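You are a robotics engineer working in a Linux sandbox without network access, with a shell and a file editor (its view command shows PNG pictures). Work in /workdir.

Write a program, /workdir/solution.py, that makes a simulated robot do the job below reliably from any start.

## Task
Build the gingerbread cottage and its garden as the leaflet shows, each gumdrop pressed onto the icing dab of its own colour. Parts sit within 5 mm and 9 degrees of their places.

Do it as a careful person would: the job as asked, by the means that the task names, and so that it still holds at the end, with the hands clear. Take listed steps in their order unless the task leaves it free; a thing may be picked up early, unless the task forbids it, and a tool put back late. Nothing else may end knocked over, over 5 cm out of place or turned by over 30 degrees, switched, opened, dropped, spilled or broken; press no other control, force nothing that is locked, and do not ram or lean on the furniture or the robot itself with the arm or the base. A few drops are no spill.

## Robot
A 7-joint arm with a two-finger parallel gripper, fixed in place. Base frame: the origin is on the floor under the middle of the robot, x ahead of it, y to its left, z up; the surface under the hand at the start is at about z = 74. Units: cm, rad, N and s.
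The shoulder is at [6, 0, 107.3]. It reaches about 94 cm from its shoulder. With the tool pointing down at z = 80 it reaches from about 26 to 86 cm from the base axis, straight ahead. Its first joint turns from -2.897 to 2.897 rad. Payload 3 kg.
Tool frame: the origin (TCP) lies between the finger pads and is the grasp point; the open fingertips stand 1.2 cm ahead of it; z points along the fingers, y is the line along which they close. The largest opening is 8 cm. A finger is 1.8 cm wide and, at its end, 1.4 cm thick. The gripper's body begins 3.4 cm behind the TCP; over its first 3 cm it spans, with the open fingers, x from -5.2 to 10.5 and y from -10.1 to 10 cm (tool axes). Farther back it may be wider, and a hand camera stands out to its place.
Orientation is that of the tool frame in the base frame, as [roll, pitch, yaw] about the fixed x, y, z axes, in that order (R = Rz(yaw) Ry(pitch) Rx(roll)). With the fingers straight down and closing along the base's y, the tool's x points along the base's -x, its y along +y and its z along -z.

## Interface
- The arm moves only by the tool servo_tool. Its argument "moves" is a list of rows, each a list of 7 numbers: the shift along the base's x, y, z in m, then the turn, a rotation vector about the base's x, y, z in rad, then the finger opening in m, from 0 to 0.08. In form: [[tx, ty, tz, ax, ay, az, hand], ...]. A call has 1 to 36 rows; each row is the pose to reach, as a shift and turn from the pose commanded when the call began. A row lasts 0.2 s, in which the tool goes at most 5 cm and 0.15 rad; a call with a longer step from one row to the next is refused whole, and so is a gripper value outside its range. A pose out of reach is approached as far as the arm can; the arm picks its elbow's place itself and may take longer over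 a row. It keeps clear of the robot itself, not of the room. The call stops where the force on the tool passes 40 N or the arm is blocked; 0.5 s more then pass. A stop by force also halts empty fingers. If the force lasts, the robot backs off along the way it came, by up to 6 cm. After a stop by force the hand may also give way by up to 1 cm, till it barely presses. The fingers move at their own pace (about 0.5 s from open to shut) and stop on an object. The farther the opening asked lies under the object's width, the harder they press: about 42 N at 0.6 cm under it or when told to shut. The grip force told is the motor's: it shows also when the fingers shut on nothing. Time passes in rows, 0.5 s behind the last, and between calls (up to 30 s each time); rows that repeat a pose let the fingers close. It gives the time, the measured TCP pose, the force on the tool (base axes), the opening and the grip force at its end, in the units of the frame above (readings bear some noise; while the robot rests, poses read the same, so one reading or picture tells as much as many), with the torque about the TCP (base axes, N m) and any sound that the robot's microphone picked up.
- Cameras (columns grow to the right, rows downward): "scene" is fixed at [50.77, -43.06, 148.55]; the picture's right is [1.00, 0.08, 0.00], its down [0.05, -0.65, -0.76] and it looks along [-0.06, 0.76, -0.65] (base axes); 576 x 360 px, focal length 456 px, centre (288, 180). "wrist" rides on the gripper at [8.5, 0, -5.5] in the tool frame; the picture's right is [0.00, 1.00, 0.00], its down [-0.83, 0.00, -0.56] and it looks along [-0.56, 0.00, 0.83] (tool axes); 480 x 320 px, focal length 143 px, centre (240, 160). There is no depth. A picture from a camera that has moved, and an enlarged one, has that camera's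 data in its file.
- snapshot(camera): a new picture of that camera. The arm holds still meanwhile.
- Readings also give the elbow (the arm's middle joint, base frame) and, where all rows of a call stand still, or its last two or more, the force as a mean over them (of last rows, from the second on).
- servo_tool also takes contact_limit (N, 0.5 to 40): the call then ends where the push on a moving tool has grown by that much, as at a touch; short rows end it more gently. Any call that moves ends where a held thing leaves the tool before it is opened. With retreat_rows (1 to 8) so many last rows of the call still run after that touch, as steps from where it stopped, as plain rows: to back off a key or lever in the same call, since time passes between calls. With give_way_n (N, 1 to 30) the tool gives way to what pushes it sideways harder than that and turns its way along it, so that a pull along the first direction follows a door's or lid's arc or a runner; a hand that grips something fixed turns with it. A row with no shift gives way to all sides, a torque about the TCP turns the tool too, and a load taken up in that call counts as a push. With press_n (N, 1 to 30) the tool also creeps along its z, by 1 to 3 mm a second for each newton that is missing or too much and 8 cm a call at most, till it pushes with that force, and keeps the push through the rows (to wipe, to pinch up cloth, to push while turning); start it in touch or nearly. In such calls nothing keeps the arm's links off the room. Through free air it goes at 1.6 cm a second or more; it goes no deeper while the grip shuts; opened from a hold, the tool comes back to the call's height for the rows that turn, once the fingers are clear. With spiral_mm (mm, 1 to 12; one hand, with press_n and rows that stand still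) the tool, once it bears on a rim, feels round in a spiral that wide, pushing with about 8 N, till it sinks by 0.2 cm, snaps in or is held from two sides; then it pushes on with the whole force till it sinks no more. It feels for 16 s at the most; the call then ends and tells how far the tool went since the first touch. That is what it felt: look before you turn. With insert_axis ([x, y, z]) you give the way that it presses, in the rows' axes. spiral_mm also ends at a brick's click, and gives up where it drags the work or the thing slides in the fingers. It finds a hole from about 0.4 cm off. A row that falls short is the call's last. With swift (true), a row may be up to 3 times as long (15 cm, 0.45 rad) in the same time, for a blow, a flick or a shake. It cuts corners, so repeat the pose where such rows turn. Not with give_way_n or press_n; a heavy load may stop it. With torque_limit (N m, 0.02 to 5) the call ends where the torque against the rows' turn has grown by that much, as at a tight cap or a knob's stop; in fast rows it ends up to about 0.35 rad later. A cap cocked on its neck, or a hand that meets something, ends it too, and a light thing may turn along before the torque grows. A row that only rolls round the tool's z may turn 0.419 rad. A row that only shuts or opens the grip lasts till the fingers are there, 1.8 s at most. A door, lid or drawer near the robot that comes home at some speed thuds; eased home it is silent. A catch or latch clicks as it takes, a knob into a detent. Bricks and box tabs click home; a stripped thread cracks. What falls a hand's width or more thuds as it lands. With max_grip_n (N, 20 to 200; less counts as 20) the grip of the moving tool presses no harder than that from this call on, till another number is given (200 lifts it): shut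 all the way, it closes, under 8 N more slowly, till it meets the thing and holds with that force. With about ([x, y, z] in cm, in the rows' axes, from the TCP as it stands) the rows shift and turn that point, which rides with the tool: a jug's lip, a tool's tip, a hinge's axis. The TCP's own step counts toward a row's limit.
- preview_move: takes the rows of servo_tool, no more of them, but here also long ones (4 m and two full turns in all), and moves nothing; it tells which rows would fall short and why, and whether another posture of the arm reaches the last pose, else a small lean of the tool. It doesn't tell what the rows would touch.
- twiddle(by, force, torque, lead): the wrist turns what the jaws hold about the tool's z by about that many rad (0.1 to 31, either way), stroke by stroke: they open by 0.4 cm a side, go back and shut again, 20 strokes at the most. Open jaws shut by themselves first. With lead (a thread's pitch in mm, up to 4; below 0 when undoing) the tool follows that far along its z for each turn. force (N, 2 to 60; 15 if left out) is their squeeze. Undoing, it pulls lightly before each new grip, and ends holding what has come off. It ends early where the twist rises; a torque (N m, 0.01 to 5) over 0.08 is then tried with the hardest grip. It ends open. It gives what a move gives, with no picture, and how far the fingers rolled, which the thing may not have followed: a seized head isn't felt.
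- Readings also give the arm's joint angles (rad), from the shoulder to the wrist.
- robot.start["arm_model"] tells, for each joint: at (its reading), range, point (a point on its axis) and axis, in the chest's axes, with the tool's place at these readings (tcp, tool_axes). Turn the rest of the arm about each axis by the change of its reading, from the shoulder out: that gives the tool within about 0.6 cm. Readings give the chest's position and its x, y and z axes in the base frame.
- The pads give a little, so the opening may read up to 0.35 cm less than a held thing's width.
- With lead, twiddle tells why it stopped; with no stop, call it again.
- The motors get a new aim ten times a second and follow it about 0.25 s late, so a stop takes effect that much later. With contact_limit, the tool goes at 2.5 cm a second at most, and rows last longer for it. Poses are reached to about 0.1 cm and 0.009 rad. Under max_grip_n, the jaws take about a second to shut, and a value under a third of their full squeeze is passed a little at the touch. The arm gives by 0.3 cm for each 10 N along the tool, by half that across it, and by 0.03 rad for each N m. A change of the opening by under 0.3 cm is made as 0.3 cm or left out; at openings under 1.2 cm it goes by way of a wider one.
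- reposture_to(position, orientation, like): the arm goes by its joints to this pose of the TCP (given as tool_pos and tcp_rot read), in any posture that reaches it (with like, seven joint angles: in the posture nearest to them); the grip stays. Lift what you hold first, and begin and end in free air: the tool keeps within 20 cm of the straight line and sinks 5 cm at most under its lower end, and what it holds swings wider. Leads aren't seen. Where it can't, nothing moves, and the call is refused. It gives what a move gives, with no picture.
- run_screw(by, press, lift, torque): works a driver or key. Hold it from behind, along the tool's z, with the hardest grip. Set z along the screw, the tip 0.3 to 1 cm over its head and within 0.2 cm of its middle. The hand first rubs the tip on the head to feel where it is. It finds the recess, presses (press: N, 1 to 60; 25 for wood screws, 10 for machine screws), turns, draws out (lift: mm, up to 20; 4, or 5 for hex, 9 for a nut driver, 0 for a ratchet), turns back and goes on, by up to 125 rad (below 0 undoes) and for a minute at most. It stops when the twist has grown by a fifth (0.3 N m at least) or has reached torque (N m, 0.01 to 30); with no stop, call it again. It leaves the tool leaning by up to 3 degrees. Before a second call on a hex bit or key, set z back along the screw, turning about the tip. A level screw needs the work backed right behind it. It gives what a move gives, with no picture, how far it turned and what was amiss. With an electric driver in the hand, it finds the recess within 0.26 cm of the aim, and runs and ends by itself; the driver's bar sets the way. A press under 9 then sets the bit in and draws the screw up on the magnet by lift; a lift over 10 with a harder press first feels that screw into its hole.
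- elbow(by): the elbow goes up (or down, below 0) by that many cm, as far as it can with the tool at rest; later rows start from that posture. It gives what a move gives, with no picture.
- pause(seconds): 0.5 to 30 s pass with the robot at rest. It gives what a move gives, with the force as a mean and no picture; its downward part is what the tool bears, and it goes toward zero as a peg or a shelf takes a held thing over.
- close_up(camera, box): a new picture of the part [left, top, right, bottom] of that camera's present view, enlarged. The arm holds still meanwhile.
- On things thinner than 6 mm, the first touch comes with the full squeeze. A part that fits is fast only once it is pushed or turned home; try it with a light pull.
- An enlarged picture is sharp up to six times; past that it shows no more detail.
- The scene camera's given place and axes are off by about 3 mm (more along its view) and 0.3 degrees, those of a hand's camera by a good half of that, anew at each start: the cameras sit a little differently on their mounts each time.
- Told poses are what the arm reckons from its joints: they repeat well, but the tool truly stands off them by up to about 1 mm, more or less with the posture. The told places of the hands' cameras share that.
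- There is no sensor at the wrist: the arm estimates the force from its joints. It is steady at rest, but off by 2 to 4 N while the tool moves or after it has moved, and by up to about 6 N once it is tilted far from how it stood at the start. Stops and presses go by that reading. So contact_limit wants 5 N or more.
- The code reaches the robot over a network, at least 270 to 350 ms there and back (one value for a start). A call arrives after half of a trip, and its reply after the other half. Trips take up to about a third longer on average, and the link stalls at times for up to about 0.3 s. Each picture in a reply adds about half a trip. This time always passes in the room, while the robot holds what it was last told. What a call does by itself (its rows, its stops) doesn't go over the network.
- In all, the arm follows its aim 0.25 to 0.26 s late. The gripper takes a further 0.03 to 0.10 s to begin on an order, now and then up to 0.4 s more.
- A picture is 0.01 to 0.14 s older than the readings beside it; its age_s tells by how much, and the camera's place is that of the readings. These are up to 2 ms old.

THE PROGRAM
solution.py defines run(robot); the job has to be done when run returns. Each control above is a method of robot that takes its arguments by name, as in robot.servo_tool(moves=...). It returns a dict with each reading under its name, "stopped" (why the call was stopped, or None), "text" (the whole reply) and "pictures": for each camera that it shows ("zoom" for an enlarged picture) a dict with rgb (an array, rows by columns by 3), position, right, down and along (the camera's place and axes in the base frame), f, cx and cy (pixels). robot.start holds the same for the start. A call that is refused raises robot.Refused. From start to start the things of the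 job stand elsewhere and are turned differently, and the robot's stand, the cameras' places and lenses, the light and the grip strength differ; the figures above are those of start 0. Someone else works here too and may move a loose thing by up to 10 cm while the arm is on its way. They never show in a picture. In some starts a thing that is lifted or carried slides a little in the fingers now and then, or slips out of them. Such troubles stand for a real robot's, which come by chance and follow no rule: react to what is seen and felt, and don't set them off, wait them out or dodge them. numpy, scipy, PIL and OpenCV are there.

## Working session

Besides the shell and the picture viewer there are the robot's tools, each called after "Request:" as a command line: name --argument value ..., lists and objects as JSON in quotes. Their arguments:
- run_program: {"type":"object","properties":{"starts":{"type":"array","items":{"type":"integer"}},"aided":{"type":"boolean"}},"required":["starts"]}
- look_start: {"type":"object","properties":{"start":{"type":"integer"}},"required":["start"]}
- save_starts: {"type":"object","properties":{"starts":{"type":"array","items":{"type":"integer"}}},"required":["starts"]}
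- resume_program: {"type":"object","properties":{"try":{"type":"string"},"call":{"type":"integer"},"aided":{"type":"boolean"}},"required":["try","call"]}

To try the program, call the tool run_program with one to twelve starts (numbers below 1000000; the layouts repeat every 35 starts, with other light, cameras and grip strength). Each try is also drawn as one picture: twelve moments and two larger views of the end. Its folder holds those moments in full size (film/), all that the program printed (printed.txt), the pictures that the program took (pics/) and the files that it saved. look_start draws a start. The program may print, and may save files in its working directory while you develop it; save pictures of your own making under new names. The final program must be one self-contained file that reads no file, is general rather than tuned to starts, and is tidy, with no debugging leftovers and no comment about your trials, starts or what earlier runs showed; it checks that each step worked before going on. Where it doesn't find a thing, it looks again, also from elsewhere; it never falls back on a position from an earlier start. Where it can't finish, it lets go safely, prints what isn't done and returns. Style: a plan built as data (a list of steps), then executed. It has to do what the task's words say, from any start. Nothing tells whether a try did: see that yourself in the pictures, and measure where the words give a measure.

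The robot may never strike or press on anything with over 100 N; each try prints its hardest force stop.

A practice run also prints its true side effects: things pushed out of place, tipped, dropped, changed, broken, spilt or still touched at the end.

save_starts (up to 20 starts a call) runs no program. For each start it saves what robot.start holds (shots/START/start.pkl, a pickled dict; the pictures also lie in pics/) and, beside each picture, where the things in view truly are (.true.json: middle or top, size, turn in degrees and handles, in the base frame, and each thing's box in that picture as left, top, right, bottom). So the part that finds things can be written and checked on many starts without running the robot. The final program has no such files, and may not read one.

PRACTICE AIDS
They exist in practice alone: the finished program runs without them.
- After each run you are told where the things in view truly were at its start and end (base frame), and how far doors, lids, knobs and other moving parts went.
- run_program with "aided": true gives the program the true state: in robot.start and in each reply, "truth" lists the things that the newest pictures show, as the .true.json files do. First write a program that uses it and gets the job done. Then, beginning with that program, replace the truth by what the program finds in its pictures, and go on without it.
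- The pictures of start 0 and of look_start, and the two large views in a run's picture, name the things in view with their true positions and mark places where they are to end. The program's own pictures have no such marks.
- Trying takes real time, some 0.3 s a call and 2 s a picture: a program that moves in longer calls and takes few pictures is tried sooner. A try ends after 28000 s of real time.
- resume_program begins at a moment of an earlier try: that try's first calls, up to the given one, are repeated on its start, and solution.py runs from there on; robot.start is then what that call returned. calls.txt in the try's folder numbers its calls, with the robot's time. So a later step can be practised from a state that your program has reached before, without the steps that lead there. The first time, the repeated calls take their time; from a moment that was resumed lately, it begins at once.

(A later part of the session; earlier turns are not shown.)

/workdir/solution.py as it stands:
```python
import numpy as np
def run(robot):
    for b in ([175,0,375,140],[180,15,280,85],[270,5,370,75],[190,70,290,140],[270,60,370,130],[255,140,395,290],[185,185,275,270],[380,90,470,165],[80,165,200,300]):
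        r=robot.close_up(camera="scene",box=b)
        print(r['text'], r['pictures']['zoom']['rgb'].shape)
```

View /workdir/pics/m1.png

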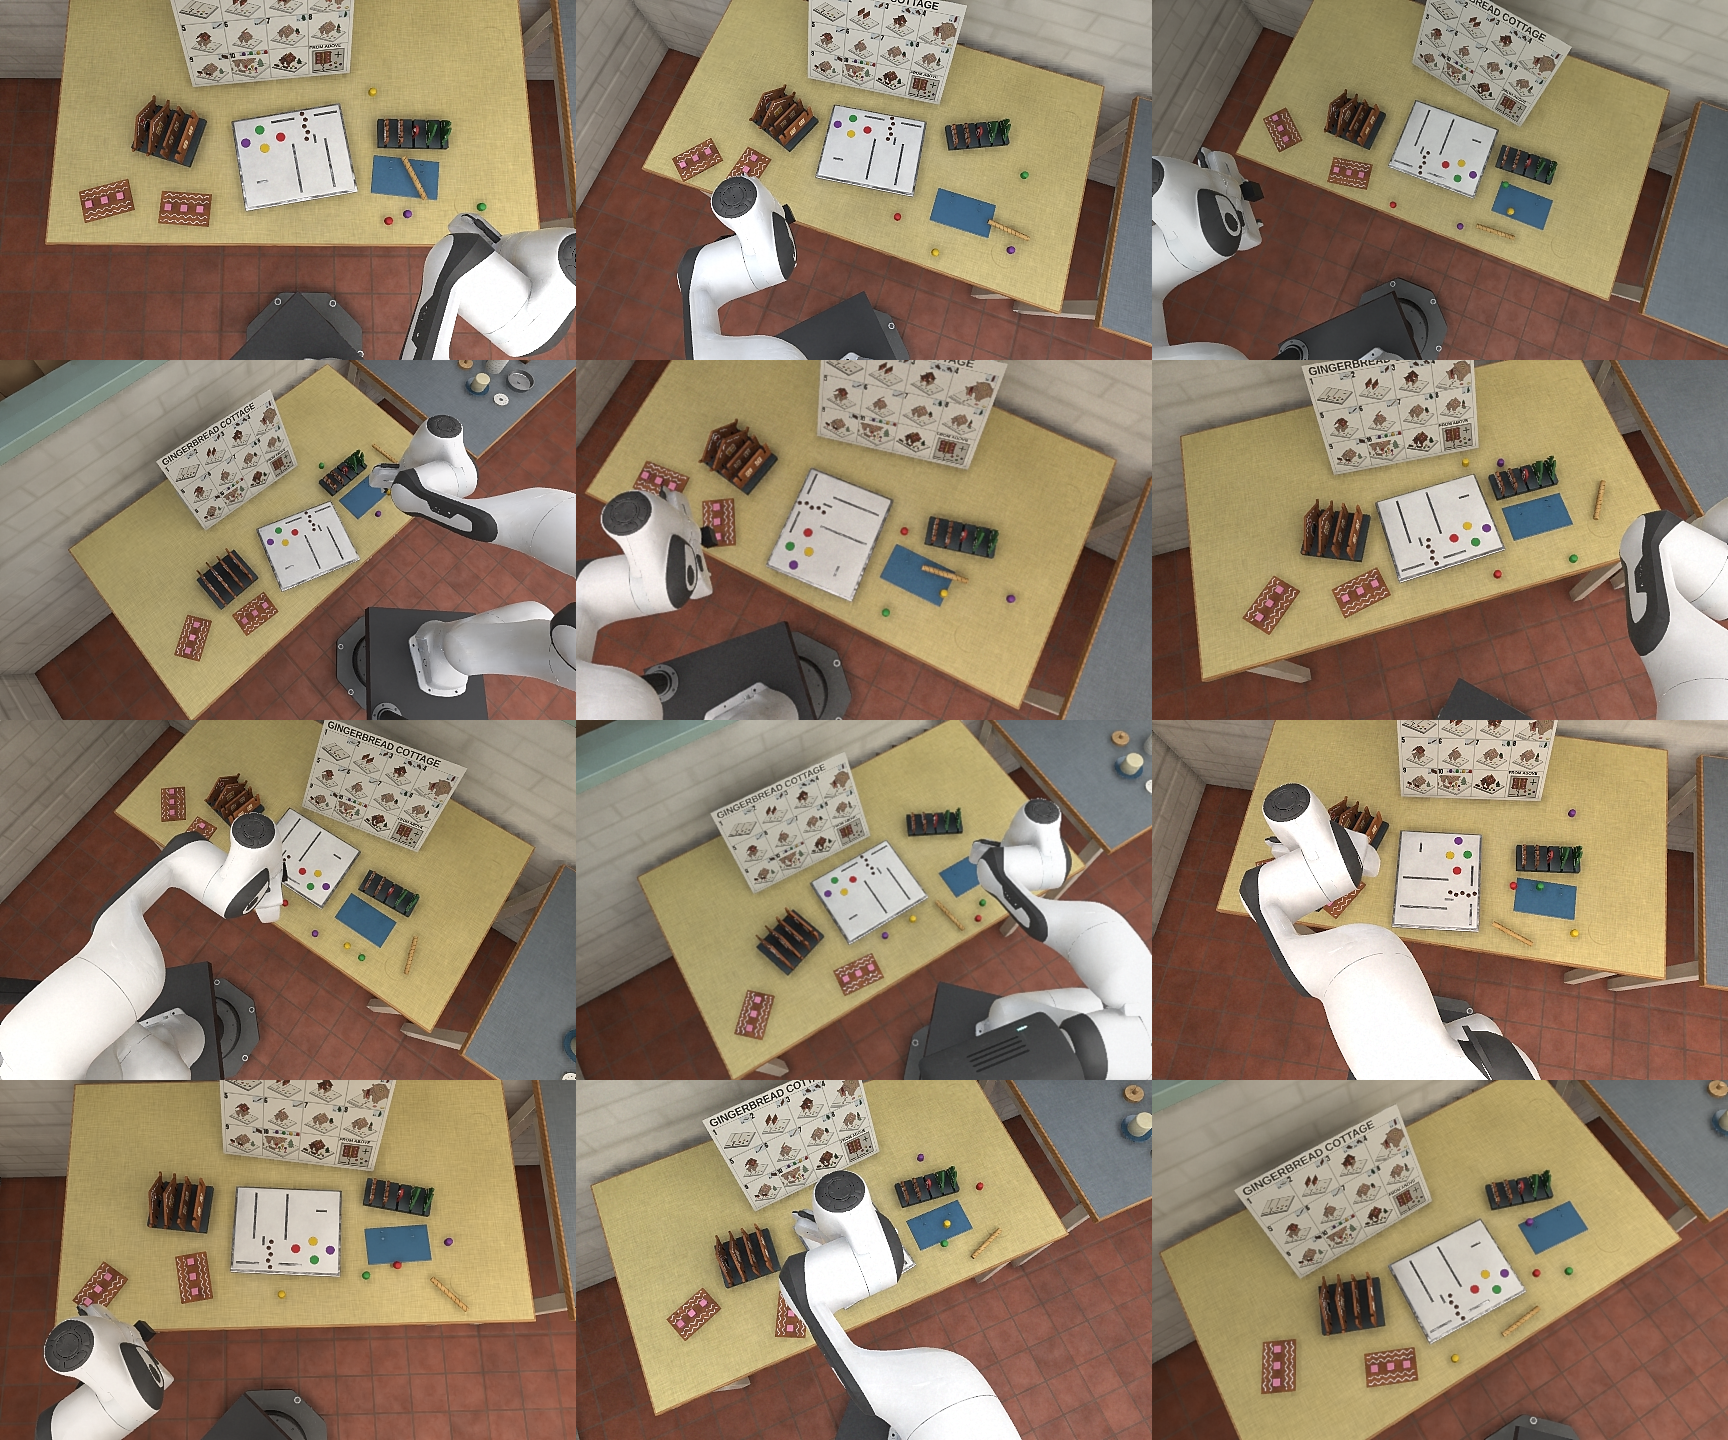

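View /workdir/pics/m2.png

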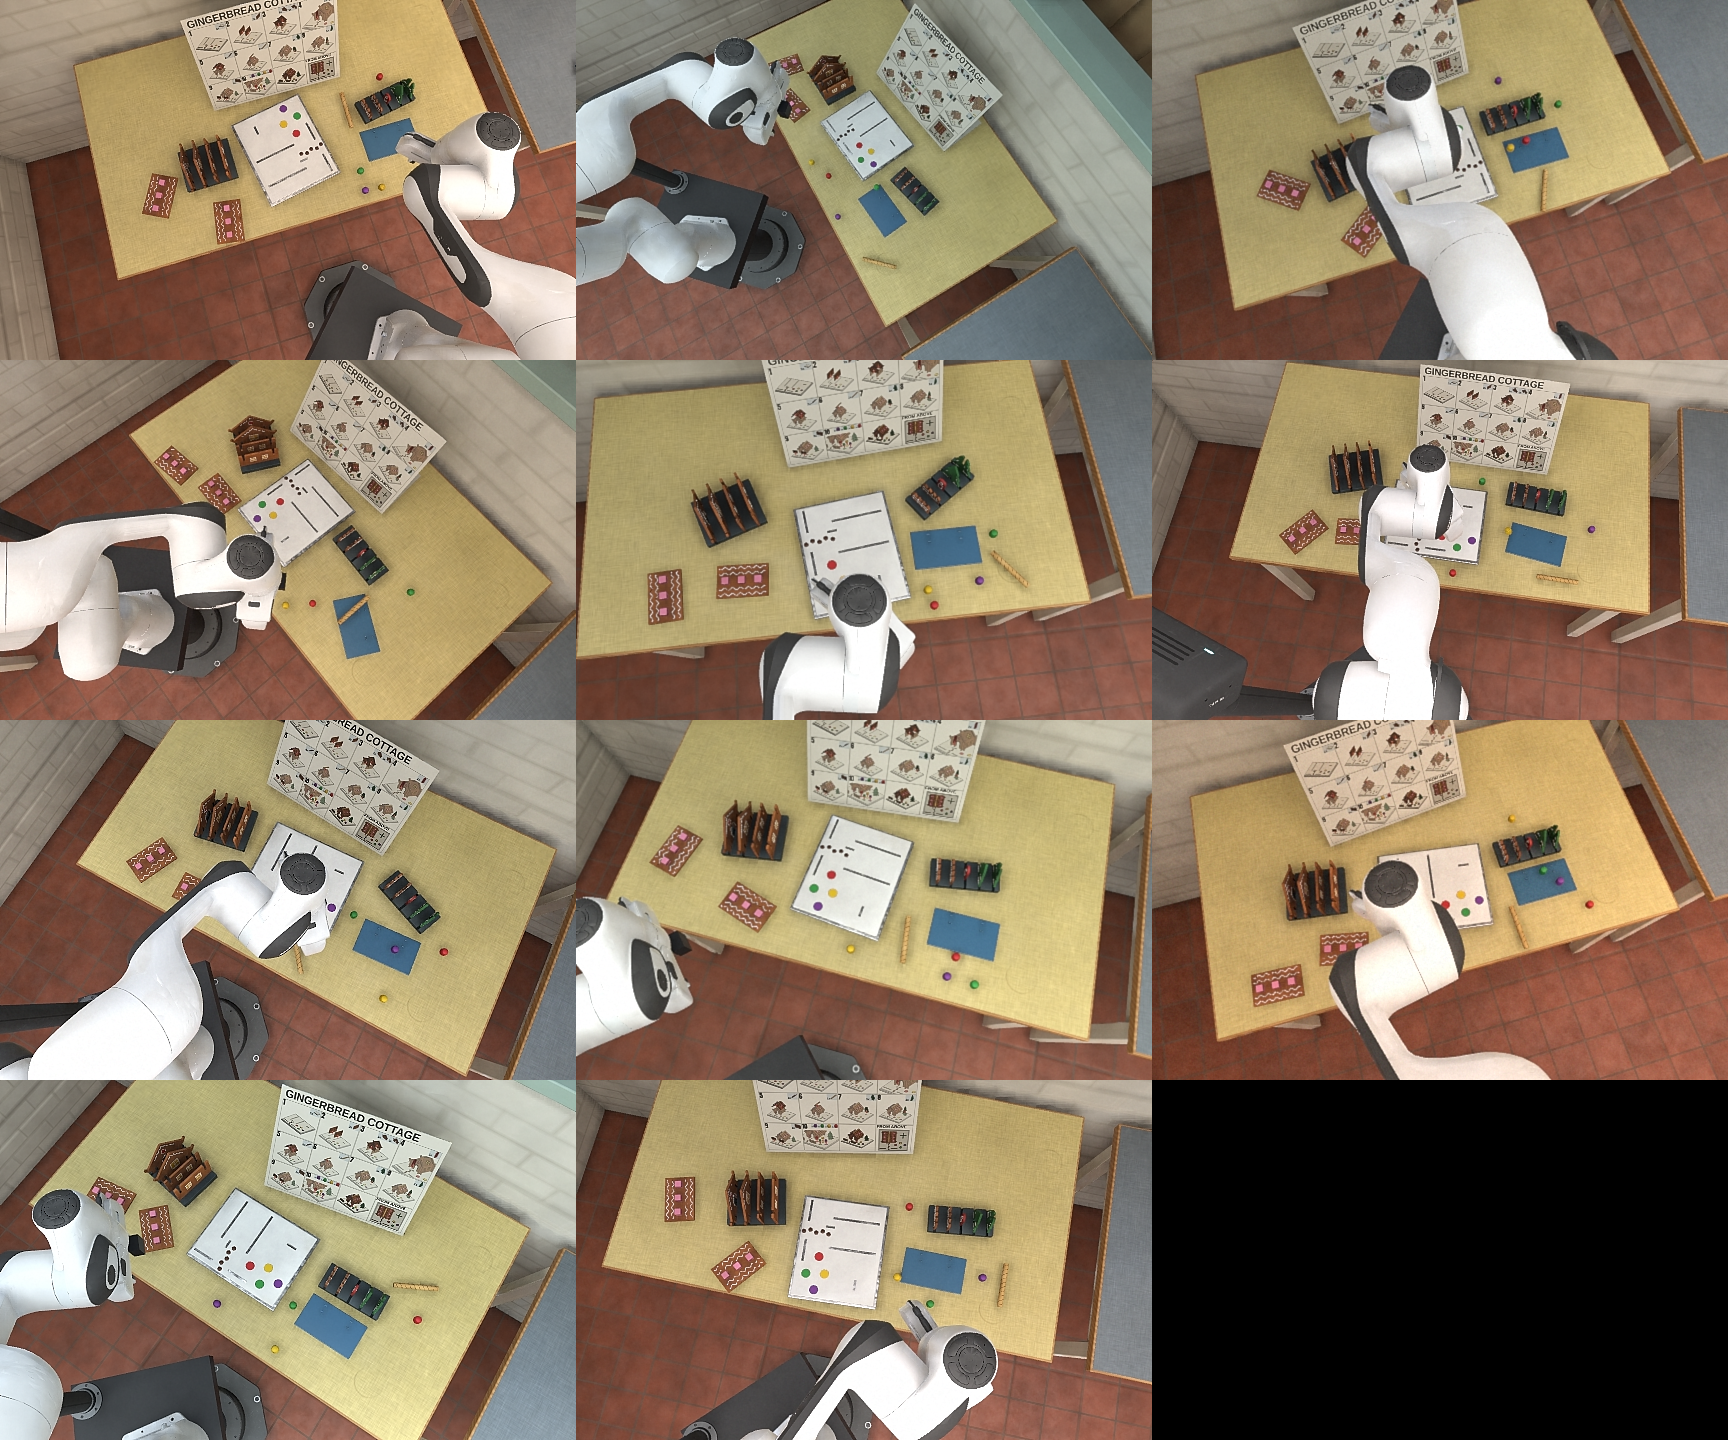

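```bash
mkdir -p /workdir/dev; cd /workdir; cat > dev/base.py <<'E'
import numpy as np, time, pickle
from scipy.spatial.transform import Rotation as Rot
def Rz(a): return Rot.from_rotvec([0,0,a]).as_matrix()
def Ry(a): return Rot.from_rotvec([0,a,0]).as_matrix()
def Rx(a): return Rot.from_rotvec([a,0,0]).as_matrix()
DOWN=np.diag([-1.,1,-1])
def orient(psi,tilt=0): return Rz(psi)@Ry(-tilt)@DOWN
class A:
    def __init__(s,robot):
        s.r=robot; s.last=robot.start; s.gap=8.; s.log=[]
    def pose(s):
        return np.array(s.last['tool_pos']),Rot.from_euler('xyz',s.last['tcp_rot']).as_matrix()
    def move(s,p,R,gap=None,v=4.,w=.13,**kw):
        p0,R0=s.pose()
        if gap is not None: s.gap=gap
        d=np.array(p)-p0; rv=Rot.from_matrix(R@R0.T).as_rotvec()
        n=int(max(1,np.ceil(np.linalg.norm(d)/v),np.ceil(np.linalg.norm(rv)/w)))
        rows=[[*(d*k/n/100),*(rv*k/n),s.gap/100] for k in range(1,n+1)]
        t=time.time()
        s.last=s.r.servo_tool(moves=rows,**kw)
        p1,R1=s.pose()
        print('move',n,'err',np.round(p1-p,2),np.round(Rot.from_matrix(R1@R.T).as_rotvec(),4),s.last['stopped'],s.last['contact_force'],s.last['finger_gap'],s.last['finger_force'],'t',s.last['clock'],round(time.time()-t,2))
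        return s.last
    def cam(s):
        p,R=s.pose()
        return p+R@[8.5,0,-5.5],R@np.array([[0,1,0],[-.827,0,-.5622],[-.5622,0,.827]]).T
    def zoom(s,P,rad):
        c,R=s.cam(); q=R.T@(np.array(P)-c); u=240+143.4*q[0]/q[2]; v=160+143.4*q[1]/q[2]; h=143.4*rad/q[2]
        t=time.time()
        r=s.r.close_up(camera='wrist',box=[max(0,u-1.5*h),max(0,v-h),min(480,u+1.5*h),min(320,v+h)])
        print(r['text'],round(time.time()-t,2))
        return r
    def view(s,P,psi,tilt,dist):
        R=orient(psi,tilt); al=R@np.array([-.5622,0,.827]); dn=R@np.array([-.827,0,-.5622])
        d=al-0.25*dn; d/=np.linalg.norm(d)
        s.move(np.array(P)-dist*d-R@[8.5,0,-5.5],R)
def truth(r,name): return [t for t in r['truth'] if name in t['name']]
E
cat dev/base.py > solution.py; cat >> solution.py <<'E'
def run(robot):
    a=A(robot)
    print(robot.start['truth'][:2])
    r=a.move([45,20,104],orient(.6))
    print(r['text'],r.keys(),{k:type(v) for k,v in r['pictures'].items()})
    B=np.array([48.3,31.2,76.2])
    for psi in (.94,-.63):
        a.view(B,psi,-.34,28)
        a.zoom(B,16)
        for dx,dy in ((-7,-6),(-7,6),(7,6),(7,-6)):
            a.zoom(B+Rz(np.radians(54))@[dx,dy,0],8)
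    # racks
    W=np.array([31.5,45.2,78.5])
    a.move([40,35,104],orient(1.5))
    a.view(W,np.radians(135),.2,26)
    a.zoom(W,8)
    a.zoom([34.2,42.6,78.2],5)
    r=robot.close_up(camera='scene',box=[190,130,400,300])
    a.move([30,45,104],orient(.8))
    a.view([26.1,50.6,79.7],np.radians(-45),.2,26)
    a.zoom([26.1,50.6,79.7],7)
    r=robot.close_up(camera='scene',box=[90,130,300,300])
    a.move([20,55,104],orient(.8))
    a.view([14.1,55.1,75],np.radians(82),-.34,20)
    a.zoom([14.1,55.1,75],8)
    a.view([14.1,55.1,75],np.radians(82),.4,22)
    a.zoom([14.1,55.1,75],4)
    print(a.last['text'])
E
```

```text
(no output)
```

Request:
run_program --starts '[3]' --aided true

```text
start 3: the program ran to its end; ended at 39 s after 27 calls; force stops 0; side effects: none; picture: runs/004_start3/film.png
truly, at the start (base frame, cm): iced cake board middle [48.3, 31.2, 75.1], turned 54.0 degrees; gingerbread side wall middle [31.5, 45.2, 78.2], turned 45.0 degrees; doorway gable middle [26.1, 50.6, 79.7], turned 45.0 degrees; gingerbread roof panel middle [19.4, 74.3, 75.0], turned 16.0 degrees; gingerbread fence middle [75.1, 26.8, 76.9], turned 68.0 degrees; gingerbread side wall middle [34.2, 42.6, 78.2], turned 45.0 degrees; window gable middle [28.8, 47.9, 79.7], turned 45.0 degrees; gingerbread roof panel middle [14.1, 55.1, 75.0], turned -98.0 degrees; gingerbread fence middle [78.5, 25.4, 76.9], turned 68.0 degrees; forked tree half middle [88.5, 21.4, 78.8], turned 68.0 degrees; pointed tree half middle [85.1, 22.7, 79.1], turned 68.0 degrees; red gingerbread door middle [81.8, 24.1, 77.3], turned 68.0 degrees; wafer roll middle [55.4, 8.4, 74.7], turned -78.0 degrees; red gumdrop middle [86.6, 6.3, 75.0], turned 88.0 degrees; yellow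 gumdrop middle [63.7, 2.0, 75.0], turned 125.0 degrees; green gumdrop middle [66.6, 20.6, 75.5], turned -11.0 degrees
truly, at the end (base frame, cm): iced cake board middle [48.3, 31.2, 75.1], turned 54.0 degrees; gingerbread side wall middle [31.5, 45.2, 78.2], turned 45.0 degrees; doorway gable middle [26.1, 50.6, 79.7], turned 45.0 degrees; gingerbread roof panel middle [19.4, 74.3, 75.0], turned 16.0 degrees; gingerbread fence middle [75.1, 26.8, 76.9], turned 68.0 degrees; gingerbread side wall middle [34.2, 42.6, 78.2], turned 45.0 degrees; window gable middle [28.8, 47.9, 79.7], turned 45.0 degrees; gingerbread roof panel middle [14.1, 55.1, 75.0], turned -98.0 degrees; gingerbread fence middle [78.5, 25.4, 76.9], turned 68.0 degrees; forked tree half middle [88.5, 21.4, 78.8], turned 68.0 degrees; pointed tree half middle [85.1, 22.7, 79.1], turned 68.0 degrees; red gingerbread door middle [81.8, 24.1, 77.3], turned 68.0 degrees; wafer roll middle [55.4, 8.4, 74.7], turned -78.0 degrees; red gumdrop middle [86.6, 6.3, 75.0], turned 88.0 degrees; yellow gumdrop middle [63.7, 2.0, 75.0], turned 125.0 degrees; green gumdrop middle [66.6, 20.6, 75.5], turned -11.0 degrees
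about the tool's z of: [2.269, -3.665]
chest position: [0.01, -0.01, 107.29]
chest axes: [[1.0, 0.0001, 0.0], [-0.0001, 1.0, 0.0001], [0.0, -0.0001, 1.0]] dict_keys(['stopped', 'text', 'clock', 'tool_pos', 'tcp_rot', 'contact_force', 'ft_torque', 'finger_gap', 'finger_force', 'joint angles', 'elbow', "joints allow a turn about the tool's z of", 'chest position', 'chest axes', 'truth', 'pictures']) {}
move 5 err [ 0.01 -0.08  0.08] [ 0.006  -0.0002 -0.0026] None [-1.3, -1.3, -3.4] 8.02 0.1 t 4.8 1.51
1.90 times; it has an f, cx and cy of its own 0.48
3.54 times; it has an f, cx and cy of its own 0.57
3.54 times; it has an f, cx and cy of its own 0.48
4.05 times; it has an f, cx and cy of its own 0.53
4.04 times; it has an f, cx and cy of its own 0.49
move 13 err [-0.05  0.07 -0.08] [-0.0006  0.0017  0.0019] None [1.2, -0.9, -3.9] 8.02 0.1 t 11.3 2.5
1.89 times; it has an f, cx and cy of its own 0.6
3.99 times; it has an f, cx and cy of its own 0.54
3.57 times; it has an f, cx and cy of its own 0.51
3.57 times; it has an f, cx and cy of its own 0.47
3.99 times; it has an f, cx and cy of its own 0.44
move 17 err [0.02 0.03 0.  ] [-0.0029  0.0018 -0.0014] None [1.0, -1.2, -1.8] 8.02 0.0 t 17.9 2.55
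move 7 err [ 0.05 -0.01  0.05] [-0.0018  0.0004  0.0017] None [-0.1, -2.5, -2.5] 8.02 0.0 t 20.1 1.5
3.53 times; it has an f, cx and cy of its own 0.5
5.09 times; it has an f, cx and cy of its own 0.62
move 13 err [ 0.01 -0.04  0.  ] [ 0.001  -0.0032 -0.0054] None [-0.4, -1.2, -2.4] 8.02 0.0 t 25.1 2.45
move 13 err [ 0.02  0.05 -0.02] [-0.0004  0.0046  0.0041] None [0.2, -2.6, -2.8] 8.02 0.1 t 29.2 2.61
4.02 times; it has an f, cx and cy of its own 0.5
move 13 err [-0.03 -0.03 -0.01] [0.0018 0.0004 0.0026] None [0.7, -2.5, -0.4] 8.02 0.0 t 33.5 2.19
move 6 err [ 0.01 -0.   -0.07] [-0.0019  0.0007 -0.0057] None [0.4, 0.0, -3.7] 8.02 0.1 t 35.5 1.39
2.70 times; it has an f, cx and cy of its own 0.54
move 6 err [0.05 0.01 0.13] [ 0.0045 -0.004  -0.001 ] None [0.9, -1.0, -1.1] 8.02 0.1 t 38.1 1.41
5.95 times; it has an f, cx and cy of its own 0.51
clock: 38.1
tool_pos: [13.45, 50.1, 89.44]
tcp_rot: [-3.138, 0.405, -1.71]
contact_force: [0.9, -1.0, -1.1]
ft_torque: [0.21, 0.14, -0.02]
finger_gap: 8.02
finger_force: 0.1
joint angles: [1.744, 0.145, -0.237, 2.606, 0.433, -0.009, -0.347]
elbow: [5.81, 12.6, 137.41]
joints allow a turn about the tool's z of: [2.967, -4.538]
chest position: [0.01, -0.02, 107.29]
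chest axes: [[1.0, 0.0, 0.0], [0.0, 1.0, 0.0], [0.0, 0.0, 1.0]]
```

```bash
cd /workdir; cat > dev/mont.py <<'E'
import sys,glob
from PIL import Image, ImageDraw
def mont(fs,out,cols=3,scale=1,cell=None):
    ims=[Image.open(f).convert('RGB') for f in fs]
    w=int(max(i.width for i in ims)*scale); h=int(max(i.height for i in ims)*scale)
    W=Image.new('RGB',(w*cols,h*((len(ims)+cols-1)//cols)))
    for k,(f,i) in enumerate(zip(fs,ims)):
        i=i.resize((int(i.width*scale),int(i.height*scale)),Image.LANCZOS)
        ImageDraw.Draw(i).text((3,3),f.split('/')[-1][:-4],fill=(255,255,0))
        W.paste(i,((k%cols)*w,(k//cols)*h))
    W.save(out)
if __name__=='__main__':
    run=sys.argv[1]; cols=int(sys.argv[2]); sc=float(sys.argv[3])
    d=glob.glob(f'/workdir/runs/{run}*')[0]
    fs=[]
    for n in sys.argv[4:]:
        fs+=sorted(glob.glob(f'{d}/pics/{int(n):03d}_*.png')) if n.isdigit() else sorted(glob.glob(f'{d}/{n}'))
    mont(fs,'/workdir/pics/m.png',cols,sc)
E
ls runs/004_start3/pics | grep png | tr '\n' ' '; head -c 900 runs/004_start3/printed.txt; cat runs/004_start3/pics/002_zoom.json
```

```text
000_scene.png 000_wrist.png 003_zoom.png 005_zoom.png 006_zoom.png 007_zoom.png 008_zoom.png 011_zoom.png 012_zoom.png 013_zoom.png 014_zoom.png 015_zoom.png 019_zoom.png 020_zoom.png 021_zoom.png 025_zoom.png 026_zoom.png 030_zoom.png 032_zoom.png [{'name': 'iced cake board', 'centre': [48.3, 31.2, 75.1], 'size': [29.0, 24.0, 2.2], 'yaw': 54.0, 'tilt': 0, 'foot_top_z': [74.0, 76.2]}, {'name': 'gingerbread side wall', 'centre': [31.5, 45.2, 78.2], 'size': [12.8, 0.6, 6.9], 'yaw': 45.0, 'tilt': 0, 'foot_top_z': [74.8, 81.7]}]
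move 7 err [-0.01  0.01 -0.02] [-0.0052  0.0013  0.0006] None [-0.5, 0.0, -2.5] 8.02 0.0 t 2.2 1.39
clock: 2.2
tool_pos: [44.99, 20.01, 103.98]
tcp_rot: [-3.138, -0.004, -2.541]
contact_force: [-0.5, 0.0, -2.5]
ft_torque: [-0.01, -0.07, -0.06]
finger_gap: 8.02
finger_force: 0.0
joint angles: [0.365, -0.291, 0.108, 2.471, 0.033, 0.963, -0.152]
elbow: [4.6, 0.39, 139.9]
joints allow a turn about the tool's z of: [2.269, -3.665]
chest position: [0.01, -0.01, 107.29]
chest axes: [[1.0, 0.0001, 0.0], [-0.0001, 1.0, 0.0001], [0.0, -0.0001, 1.0]] dict_keys(['stopped', 'text', 'clock', 'tool_pos', 'tcp_rot', 'contact_fcat: runs/004_start3/pics/002_zoom.json: No such file or directory
```

```bash
cd /workdir; python3 dev/mont.py 004 3 1.1 3 5 6 19 20 21 25 26 30 32 11 13; cat runs/004_start3/pics/019_zoom.json; cat runs/004_start3/calls.txt | head -12
```

```text
{"position": [41.27, 35.6, 100.73], "right": [-0.7074, -0.707, 0.0015], "down": [-0.4936, 0.4953, 0.715], "along": [-0.5061, 0.505, -0.6991], "f": 505.7, "cx": 240.2, "cy": 285.9, "age_s": 0.039}1 2.2 s servo_tool
2 4.8 s servo_tool
3 5.1 s close_up
4 5.6 s close_up
5 6.0 s close_up
6 6.5 s close_up
7 6.9 s close_up
8 11.3 s servo_tool
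9 11.6 s close_up
10 12.0 s close_up
11 12.5 s close_up
12 12.9 s close_up
```

View /workdir/pics/m.png

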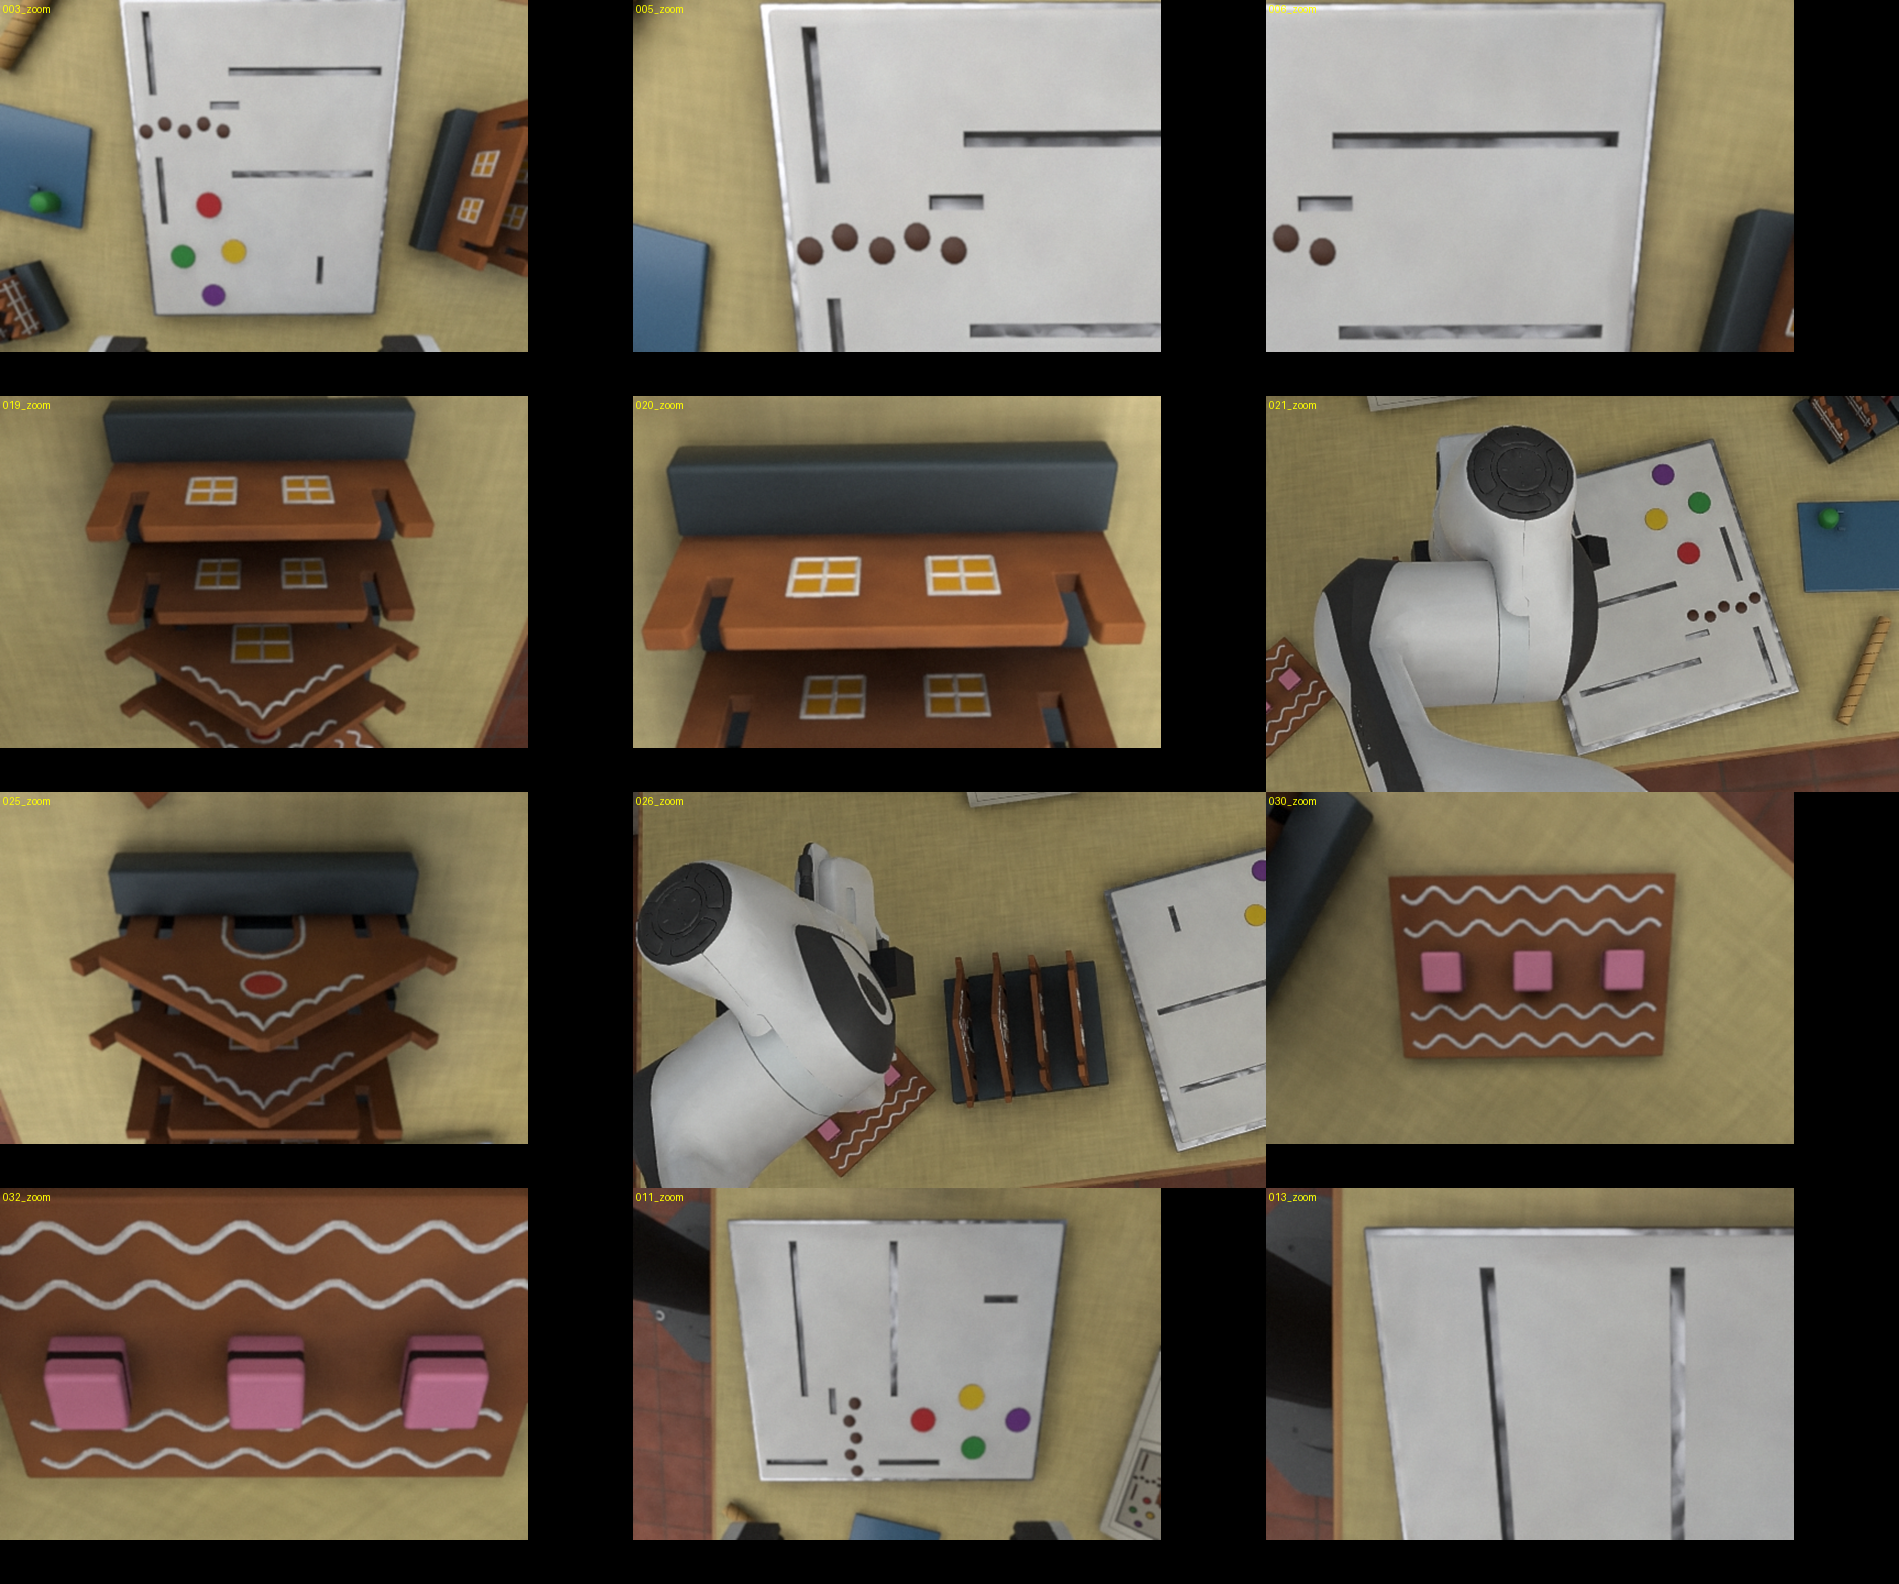

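```bash
cd /workdir; cat > dev/tools.py <<'E'
import json,glob,numpy as np,cv2
from PIL import Image
def load(run,n,kind='zoom'):
    d=glob.glob(f'/workdir/runs/{run}*')[0]
    f=f'{d}/pics/{n:03d}_{kind}'
    p=json.load(open(f+'.json')); p['rgb']=np.array(Image.open(f+'.png').convert('RGB')); return p
def proj(p,P):
    q=(np.asarray(P,float)-p['position'])@np.array([p['right'],p['down'],p['along']]).T
    return np.stack([p['cx']+p['f']*q[...,0]/q[...,2],p['cy']+p['f']*q[...,1]/q[...,2]],-1)
def rectify(p,O,ex,ey,xr,yr,s,grid=True):
    xs=np.arange(xr[0],xr[1],1/s); ys=np.arange(yr[1],yr[0],-1/s)
    P=np.array(O)+xs[None,:,None]*np.array(ex)+ys[:,None,None]*np.array(ey)
    uv=(proj(p,P)-.5).astype(np.float32)
    im=cv2.remap(p['rgb'],uv[...,0],uv[...,1],cv2.INTER_CUBIC)
    if grid:
        g=im.copy()
        for x in range(int(np.ceil(xr[0])),int(xr[1])+1):
            u=int(round((x-xr[0])*s)); cv2.line(g,(u,0),(u,im.shape[0]),(0,255,255),1)
        for y in range(int(np.ceil(yr[0])),int(yr[1])+1):
            v=int(round((yr[1]-y)*s)); cv2.line(g,(0,v),(im.shape[1],v),(0,255,255),1)
        im=cv2.addWeighted(im,.7,g,.3,0)
        for x in range(int(np.ceil(xr[0])),int(xr[1])+1):
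            cv2.putText(im,str(x),(int((x-xr[0])*s)+2,12),0,.4,(255,0,255),1)
        for y in range(int(np.ceil(yr[0])),int(yr[1])+1):
            cv2.putText(im,str(y),(2,int((yr[1]-y)*s)-2),0,.4,(255,0,255),1)
    return im
def save(im,name='m'): Image.fromarray(im).save(f'/workdir/pics/{name}.png')
E
cd dev; python3 -c "
from tools import *
a=np.radians(54)
im=rectify(load('004',3),[48.3,31.2,76.2],[np.cos(a),np.sin(a),0],[-np.sin(a),np.cos(a),0],(-16,16),(-13,13),40)
save(im)
"
cd ..; python3 - <<'E'
import json
for t in json.load(open('shots/20/pics/000_scene.true.json'))['things']: print(t['name'],t['centre'],t['yaw'])
print(open('shots/20/pics/000_scene.json').read())
E
```

```text
iced cake board [51.3, 7.1, 75.1] 6.0
gingerbread side wall [61.2, 31.5, 78.2] -16.0
doorway gable [63.2, 38.8, 79.7] -16.0
gingerbread roof panel [43.2, 33.9, 75.0] 60.0
gingerbread fence [61.3, -15.8, 76.9] 7.0
gingerbread side wall [60.2, 27.9, 78.2] -16.0
window gable [62.2, 35.2, 79.7] -16.0
gingerbread roof panel [44.4, 53.5, 75.0] -65.0
gingerbread fence [61.7, -19.4, 76.9] 7.0
forked tree half [62.9, -30.1, 78.8] 7.0
pointed tree half [62.5, -26.6, 79.1] 7.0
red gingerbread door [62.1, -23.0, 77.3] 7.0
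wafer roll [39.0, -15.4, 74.7] 160.0
red gumdrop [52.7, -14.1, 75.2] -43.0
yellow gumdrop [41.8, -32.2, 75.0] 91.0
green gumdrop [53.5, -21.5, 75.5] 174.0
{"position": [14.92, 0.56, 186.74], "right": [0.1522, -0.9883, 0.0], "down": [-0.9514, -0.1466, -0.2708], "along": [0.2676, 0.0412, -0.9626], "f": 415.1, "cx": 288.0, "cy": 180.0, "age_s": 0.104}
```

View /workdir/pics/m.png

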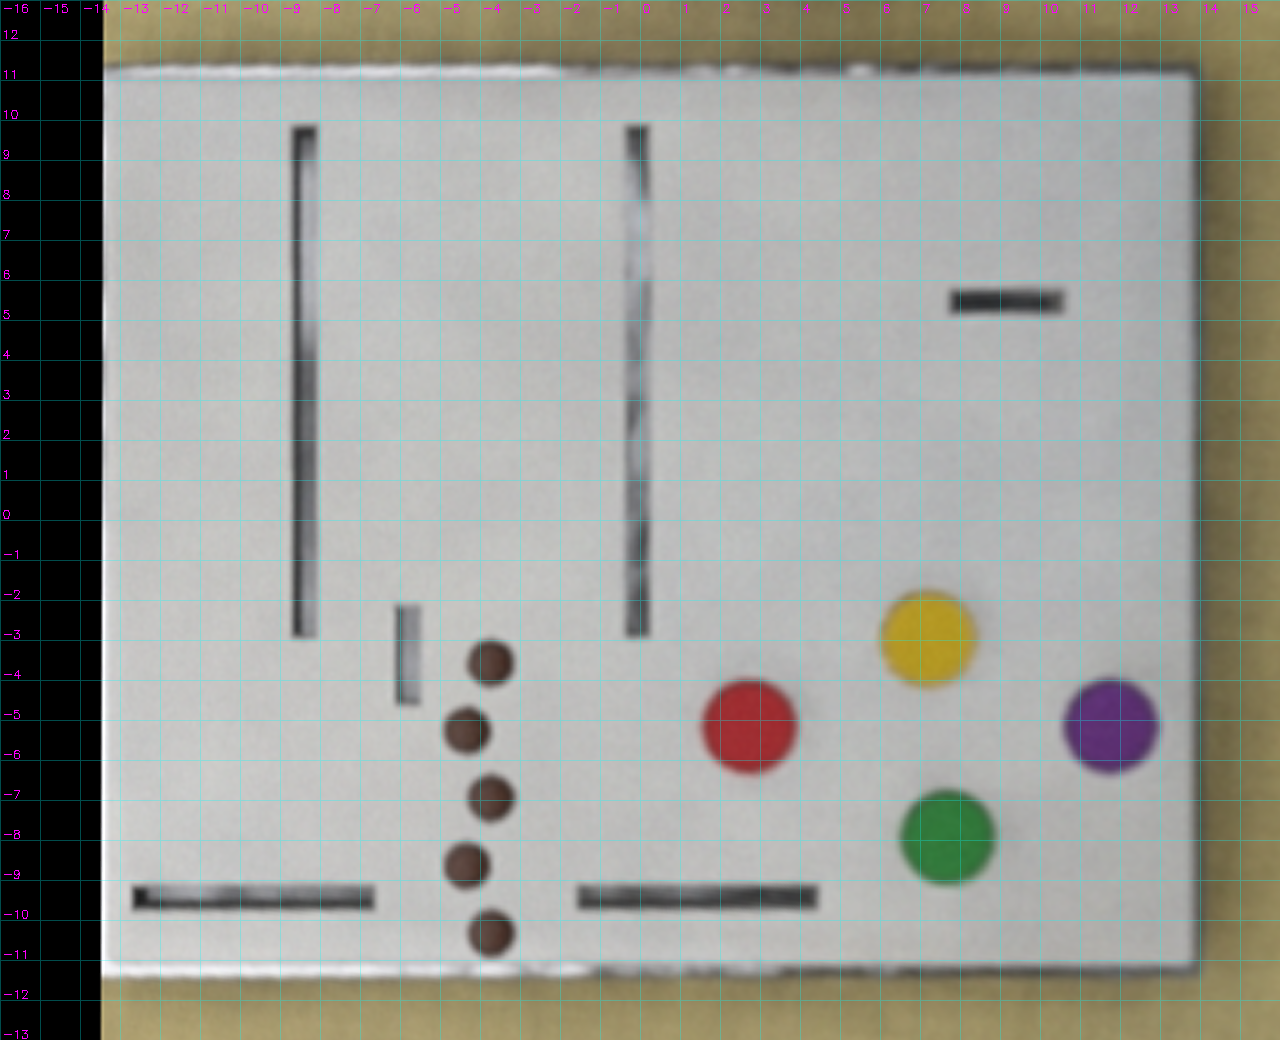

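```bash
cd /workdir; cat dev/base.py > solution.py; cat >> solution.py <<'E'
def run(robot):
    a=A(robot)
    S=robot.start['pictures']['scene']
    T=robot.start['truth']
    def sz(P,rad):
        q=np.array([S['right'],S['down'],S['along']])@(np.array(P)-S['position']); u=S['cx']+S['f']*q[0]/q[2]; v=S['cy']+S['f']*q[1]/q[2]; h=S['f']*rad/q[2]
        return robot.close_up(camera='scene',box=[max(0,u-1.6*h),max(0,v-h),min(576,u+1.6*h),min(360,v+h)])
    log=[]
    for name,dz in (('doorway',.6),('side wall',.2),('forked',.4),('pointed',1.0),('door',.3),('fence',.2)):
        t=[t for t in T if name in t['name'] and (name!='door' or 'red' in t['name'])]
        t=min(t,key=lambda t:abs(t['centre'][1]))
        R=orient(np.radians(t['yaw'])); g=np.array(t['centre']); g[2]=t['foot_top_z'][1]-dz
        a.move([g[0],g[1],98],R,gap=2.2)
        a.zoom(t['centre'],7)
        a.move(g+[0,0,3],R); a.move(g+[0,0,3],R)
        a.move(g,R,contact_limit=8)
        a.move(g,R,gap=0)
        pg=a.pose()
        a.move(g+[0,0,4],R,v=1)
        robot.snapshot(camera='wrist')
        a.move([g[0],g[1],100],R)
        P=np.array([58,-5,108.]); y=np.array(S['position'])-P; y/=np.linalg.norm(y)
        z=np.array([.3,-1,0.]); z-=y*(z@y); z/=np.linalg.norm(z)
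        if g[1]>0: a.move([55,15,108],orient(0))
        else: a.move([55,-5,108],orient(0))
        Rs=np.stack([np.cross(y,z),y,z],1)
        a.move(P,Rs)
        sz(P+z*t['size'][2]/2.4,max(4,t['size'][2]*.55,t['size'][0]*.55))
        log.append((name,t,pg,a.pose()))
        if name=='door': sz(P-z*5,14)
        a.move([55,0,108],orient(0))
        a.move([g[0],g[1],98],R)
        a.move(pg[0]+[0,0,3],R); a.move(pg[0]+[0,0,3],R)
        a.move(pg[0],R,contact_limit=8)
        a.move(a.pose()[0],R,gap=2.2)
        a.move([g[0],g[1],98],R)
    pickle.dump(log,open('log.pkl','wb'))
E
```

```text
(no output)
```

Request:
run_program --starts '[20]' --aided true

```text
start 20: the program ran to its end; ended at 226 s after 115 calls; force stops 0; side effects: gb gable0 broken; gb fence0 broken; gb wall1 broken; gb tree0 broken; gb tree1 broken; gb door broken; picture: runs/005_start20/film.png
truly, at the start (base frame, cm): iced cake board middle [51.3, 7.1, 75.1], turned 6.0 degrees; gingerbread side wall middle [61.2, 31.5, 78.2], turned -16.0 degrees; doorway gable middle [63.2, 38.8, 79.7], turned -16.0 degrees; gingerbread roof panel middle [43.2, 33.9, 75.0], turned 60.0 degrees; gingerbread fence middle [61.3, -15.8, 76.9], turned 7.0 degrees; gingerbread side wall middle [60.2, 27.9, 78.2], turned -16.0 degrees; window gable middle [62.2, 35.2, 79.7], turned -16.0 degrees; gingerbread roof panel middle [44.4, 53.5, 75.0], turned -65.0 degrees; gingerbread fence middle [61.7, -19.4, 76.9], turned 7.0 degrees; forked tree half middle [62.9, -30.1, 78.8], turned 7.0 degrees; pointed tree half middle [62.5, -26.6, 79.1], turned 7.0 degrees; red gingerbread door middle [62.1, -23.0, 77.3], turned 7.0 degrees; wafer roll middle [39.0, -15.4, 74.7], turned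 160.0 degrees; red gumdrop middle [52.7, -14.1, 75.2], turned -43.0 degrees; yellow gumdrop middle [41.8, -32.2, 75.0], turned 91.0 degrees; green gumdrop middle [53.5, -21.5, 75.5], turned 174.0 degrees
truly, at the end (base frame, cm): iced cake board middle [51.3, 7.1, 75.1], turned 6.0 degrees; gingerbread side wall middle [61.2, 31.6, 78.2], turned -16.0 degrees; doorway gable middle [-1030.6, -1424.6, -5995.1], turned -15.0 degrees; gingerbread roof panel middle [43.2, 33.9, 75.0], turned 60.0 degrees; gingerbread fence middle [61.2, -15.8, 76.9], turned 7.0 degrees; gingerbread side wall middle [-1330.6, -1424.5, -5996.6], turned -16.0 degrees; window gable middle [62.2, 35.2, 79.7], turned -16.0 degrees; gingerbread roof panel middle [44.4, 53.5, 75.0], turned -65.0 degrees; gingerbread fence middle [61.6, -19.4, 76.9], turned 7.0 degrees; forked tree half middle [-1730.6, -1424.3, -5996.0], turned 7.0 degrees; pointed tree half middle [62.6, -26.9, 79.1], turned 7.0 degrees; red gingerbread door middle [62.1, -23.0, 77.3], turned 7.0 degrees; red gumdrop middle [52.7, -14.1, 75.2], turned -43.0 degrees; yellow gumdrop middle [41.8, -32.2, 75.0], turned 91.0 degrees; green gumdrop middle [53.5, -21.5, 75.5], turned 174.0 degrees; purple gumdrop middle [77.9, -29.0, 75.0], turned -34.0 degrees
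, 0.2, 0.0] 0.5 38.2 t 165.7 2.06
move 23 err [ 0.04 -0.01 -0.06] [-0.0041 -0.0006  0.0015] None [-0.1, 1.2, -0.6] 0.5 38.0 t 171.2 5.69
move 23 err [-0.04 -0.04  0.02] [ 0.0006 -0.002  -0.0086] None [-0.7, -0.6, 0.1] 0.5 38.3 t 177.8 5.98
move 7 err [ 0.   -0.02  0.08] [ 0.0038 -0.0015  0.0014] None [0.5, -0.2, -0.8] 0.5 38.2 t 180.1 2.42
move 4 err [ 0.02 -0.01 -0.03] [-0.0057  0.0003  0.0004] None [-0.2, 0.2, 0.7] 0.5 38.4 t 181.9 1.92
move 1 err [ 0.03 -0.01 -0.02] [ 0.0033  0.0024 -0.0016] None [-0.7, 0.2, -0.3] 0.5 38.3 t 182.9 1.24
move 1 err [-0.03  0.01  0.06] [-0.0006  0.0019  0.0004] None [0.7, -0.2, 2.0] 0.5 38.3 t 185.0 2.77
move 1 err [ 0.   -0.01 -0.01] [-0.0021  0.0038  0.0004] None [1.3, -0.6, 2.4] 2.21 0.0 t 186.1 1.47
move 5 err [-0.05  0.    0.  ] [ 0.0008 -0.0029 -0.0006] None [0.2, -1.0, 0.3] 2.21 0.0 t 188.0 1.54
move 2 err [ 0.04 -0.02  0.  ] [-0.0012 -0.0032 -0.0026] None [0.6, -0.6, 0.4] 2.21 0.1 t 189.2 0.77
4.26 times; it has an f, cx and cy of its own 0.5
move 5 err [ 0.    0.01 -0.12] [0.0013 0.0022 0.0084] None [1.1, -0.6, -0.2] 2.21 0.2 t 191.7 1.17
move 1 err [-0.01  0.02  0.08] [0.0016 0.0002 0.0004] None [1.1, -0.2, 0.0] 2.21 0.1 t 192.8 0.8
move 1 err [0.05 0.03 0.01] [0.0016 0.0002 0.0004] None [0.8, -0.7, 0.9] 2.21 0.1 t 194.9 1.16
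move 1 err [0.03 0.04 0.  ] [0.0016 0.0002 0.0004] None [0.3, -0.3, 0.3] 0.56 37.7 t 196.6 2.18
move 5 err [-0.08 -0.03  0.03] [0.0016 0.0002 0.0004] None [-0.1, 0.1, -0.8] 0.56 37.7 t 198.4 3.55
move 5 err [-0.02 -0.02 -0.04] [-0.0068  0.0012 -0.0006] None [-0.4, -1.5, -0.9] 0.56 38.1 t 200.9 3.21
move 4 err [-0.02  0.05  0.  ] [ 0.0016 -0.003  -0.0036] None [0.6, 0.1, -1.6] 0.56 37.5 t 202.6 2.57
move 23 err [ 0.02 -0.01  0.03] [-0.0013  0.0055 -0.0013] None [2.2, 1.6, -1.3] 0.56 37.8 t 208.0 8.72
move 23 err [ 0.01 -0.07 -0.01] [ 0.0006 -0.002  -0.0036] None [0.4, 0.0, 0.1] 0.56 37.9 t 214.0 9.42
move 5 err [0.04 0.1  0.  ] [-0.0038  0.0016 -0.0036] None [0.8, 1.0, -0.1] 0.56 37.7 t 216.7 4.27
move 5 err [-0.02  0.   -0.02] [-0.     -0.003   0.0034] None [-0.3, -1.3, 0.6] 0.56 37.9 t 219.3 3.8
move 1 err [0.02 0.   0.  ] [-0.001   0.0049 -0.0046] None [0.1, 0.1, 0.1] 0.56 38.0 t 220.3 1.46
move 1 err [-0.01 -0.04  0.02] [ 0.0022 -0.0048  0.0054] None [1.1, -0.3, -0.1] 0.56 38.2 t 222.4 2.95
move 1 err [ 0.01 -0.01  0.01] [ 0.0002  0.002  -0.0036] None [0.6, 1.8, 0.3] 2.25 0.2 t 223.5 1.26
move 5 err [-0.05  0.    0.06] [-0.0006  0.0019 -0.0016] None [0.0, 0.1, -0.5] 2.25 0.0 t 225.4 1.54
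```

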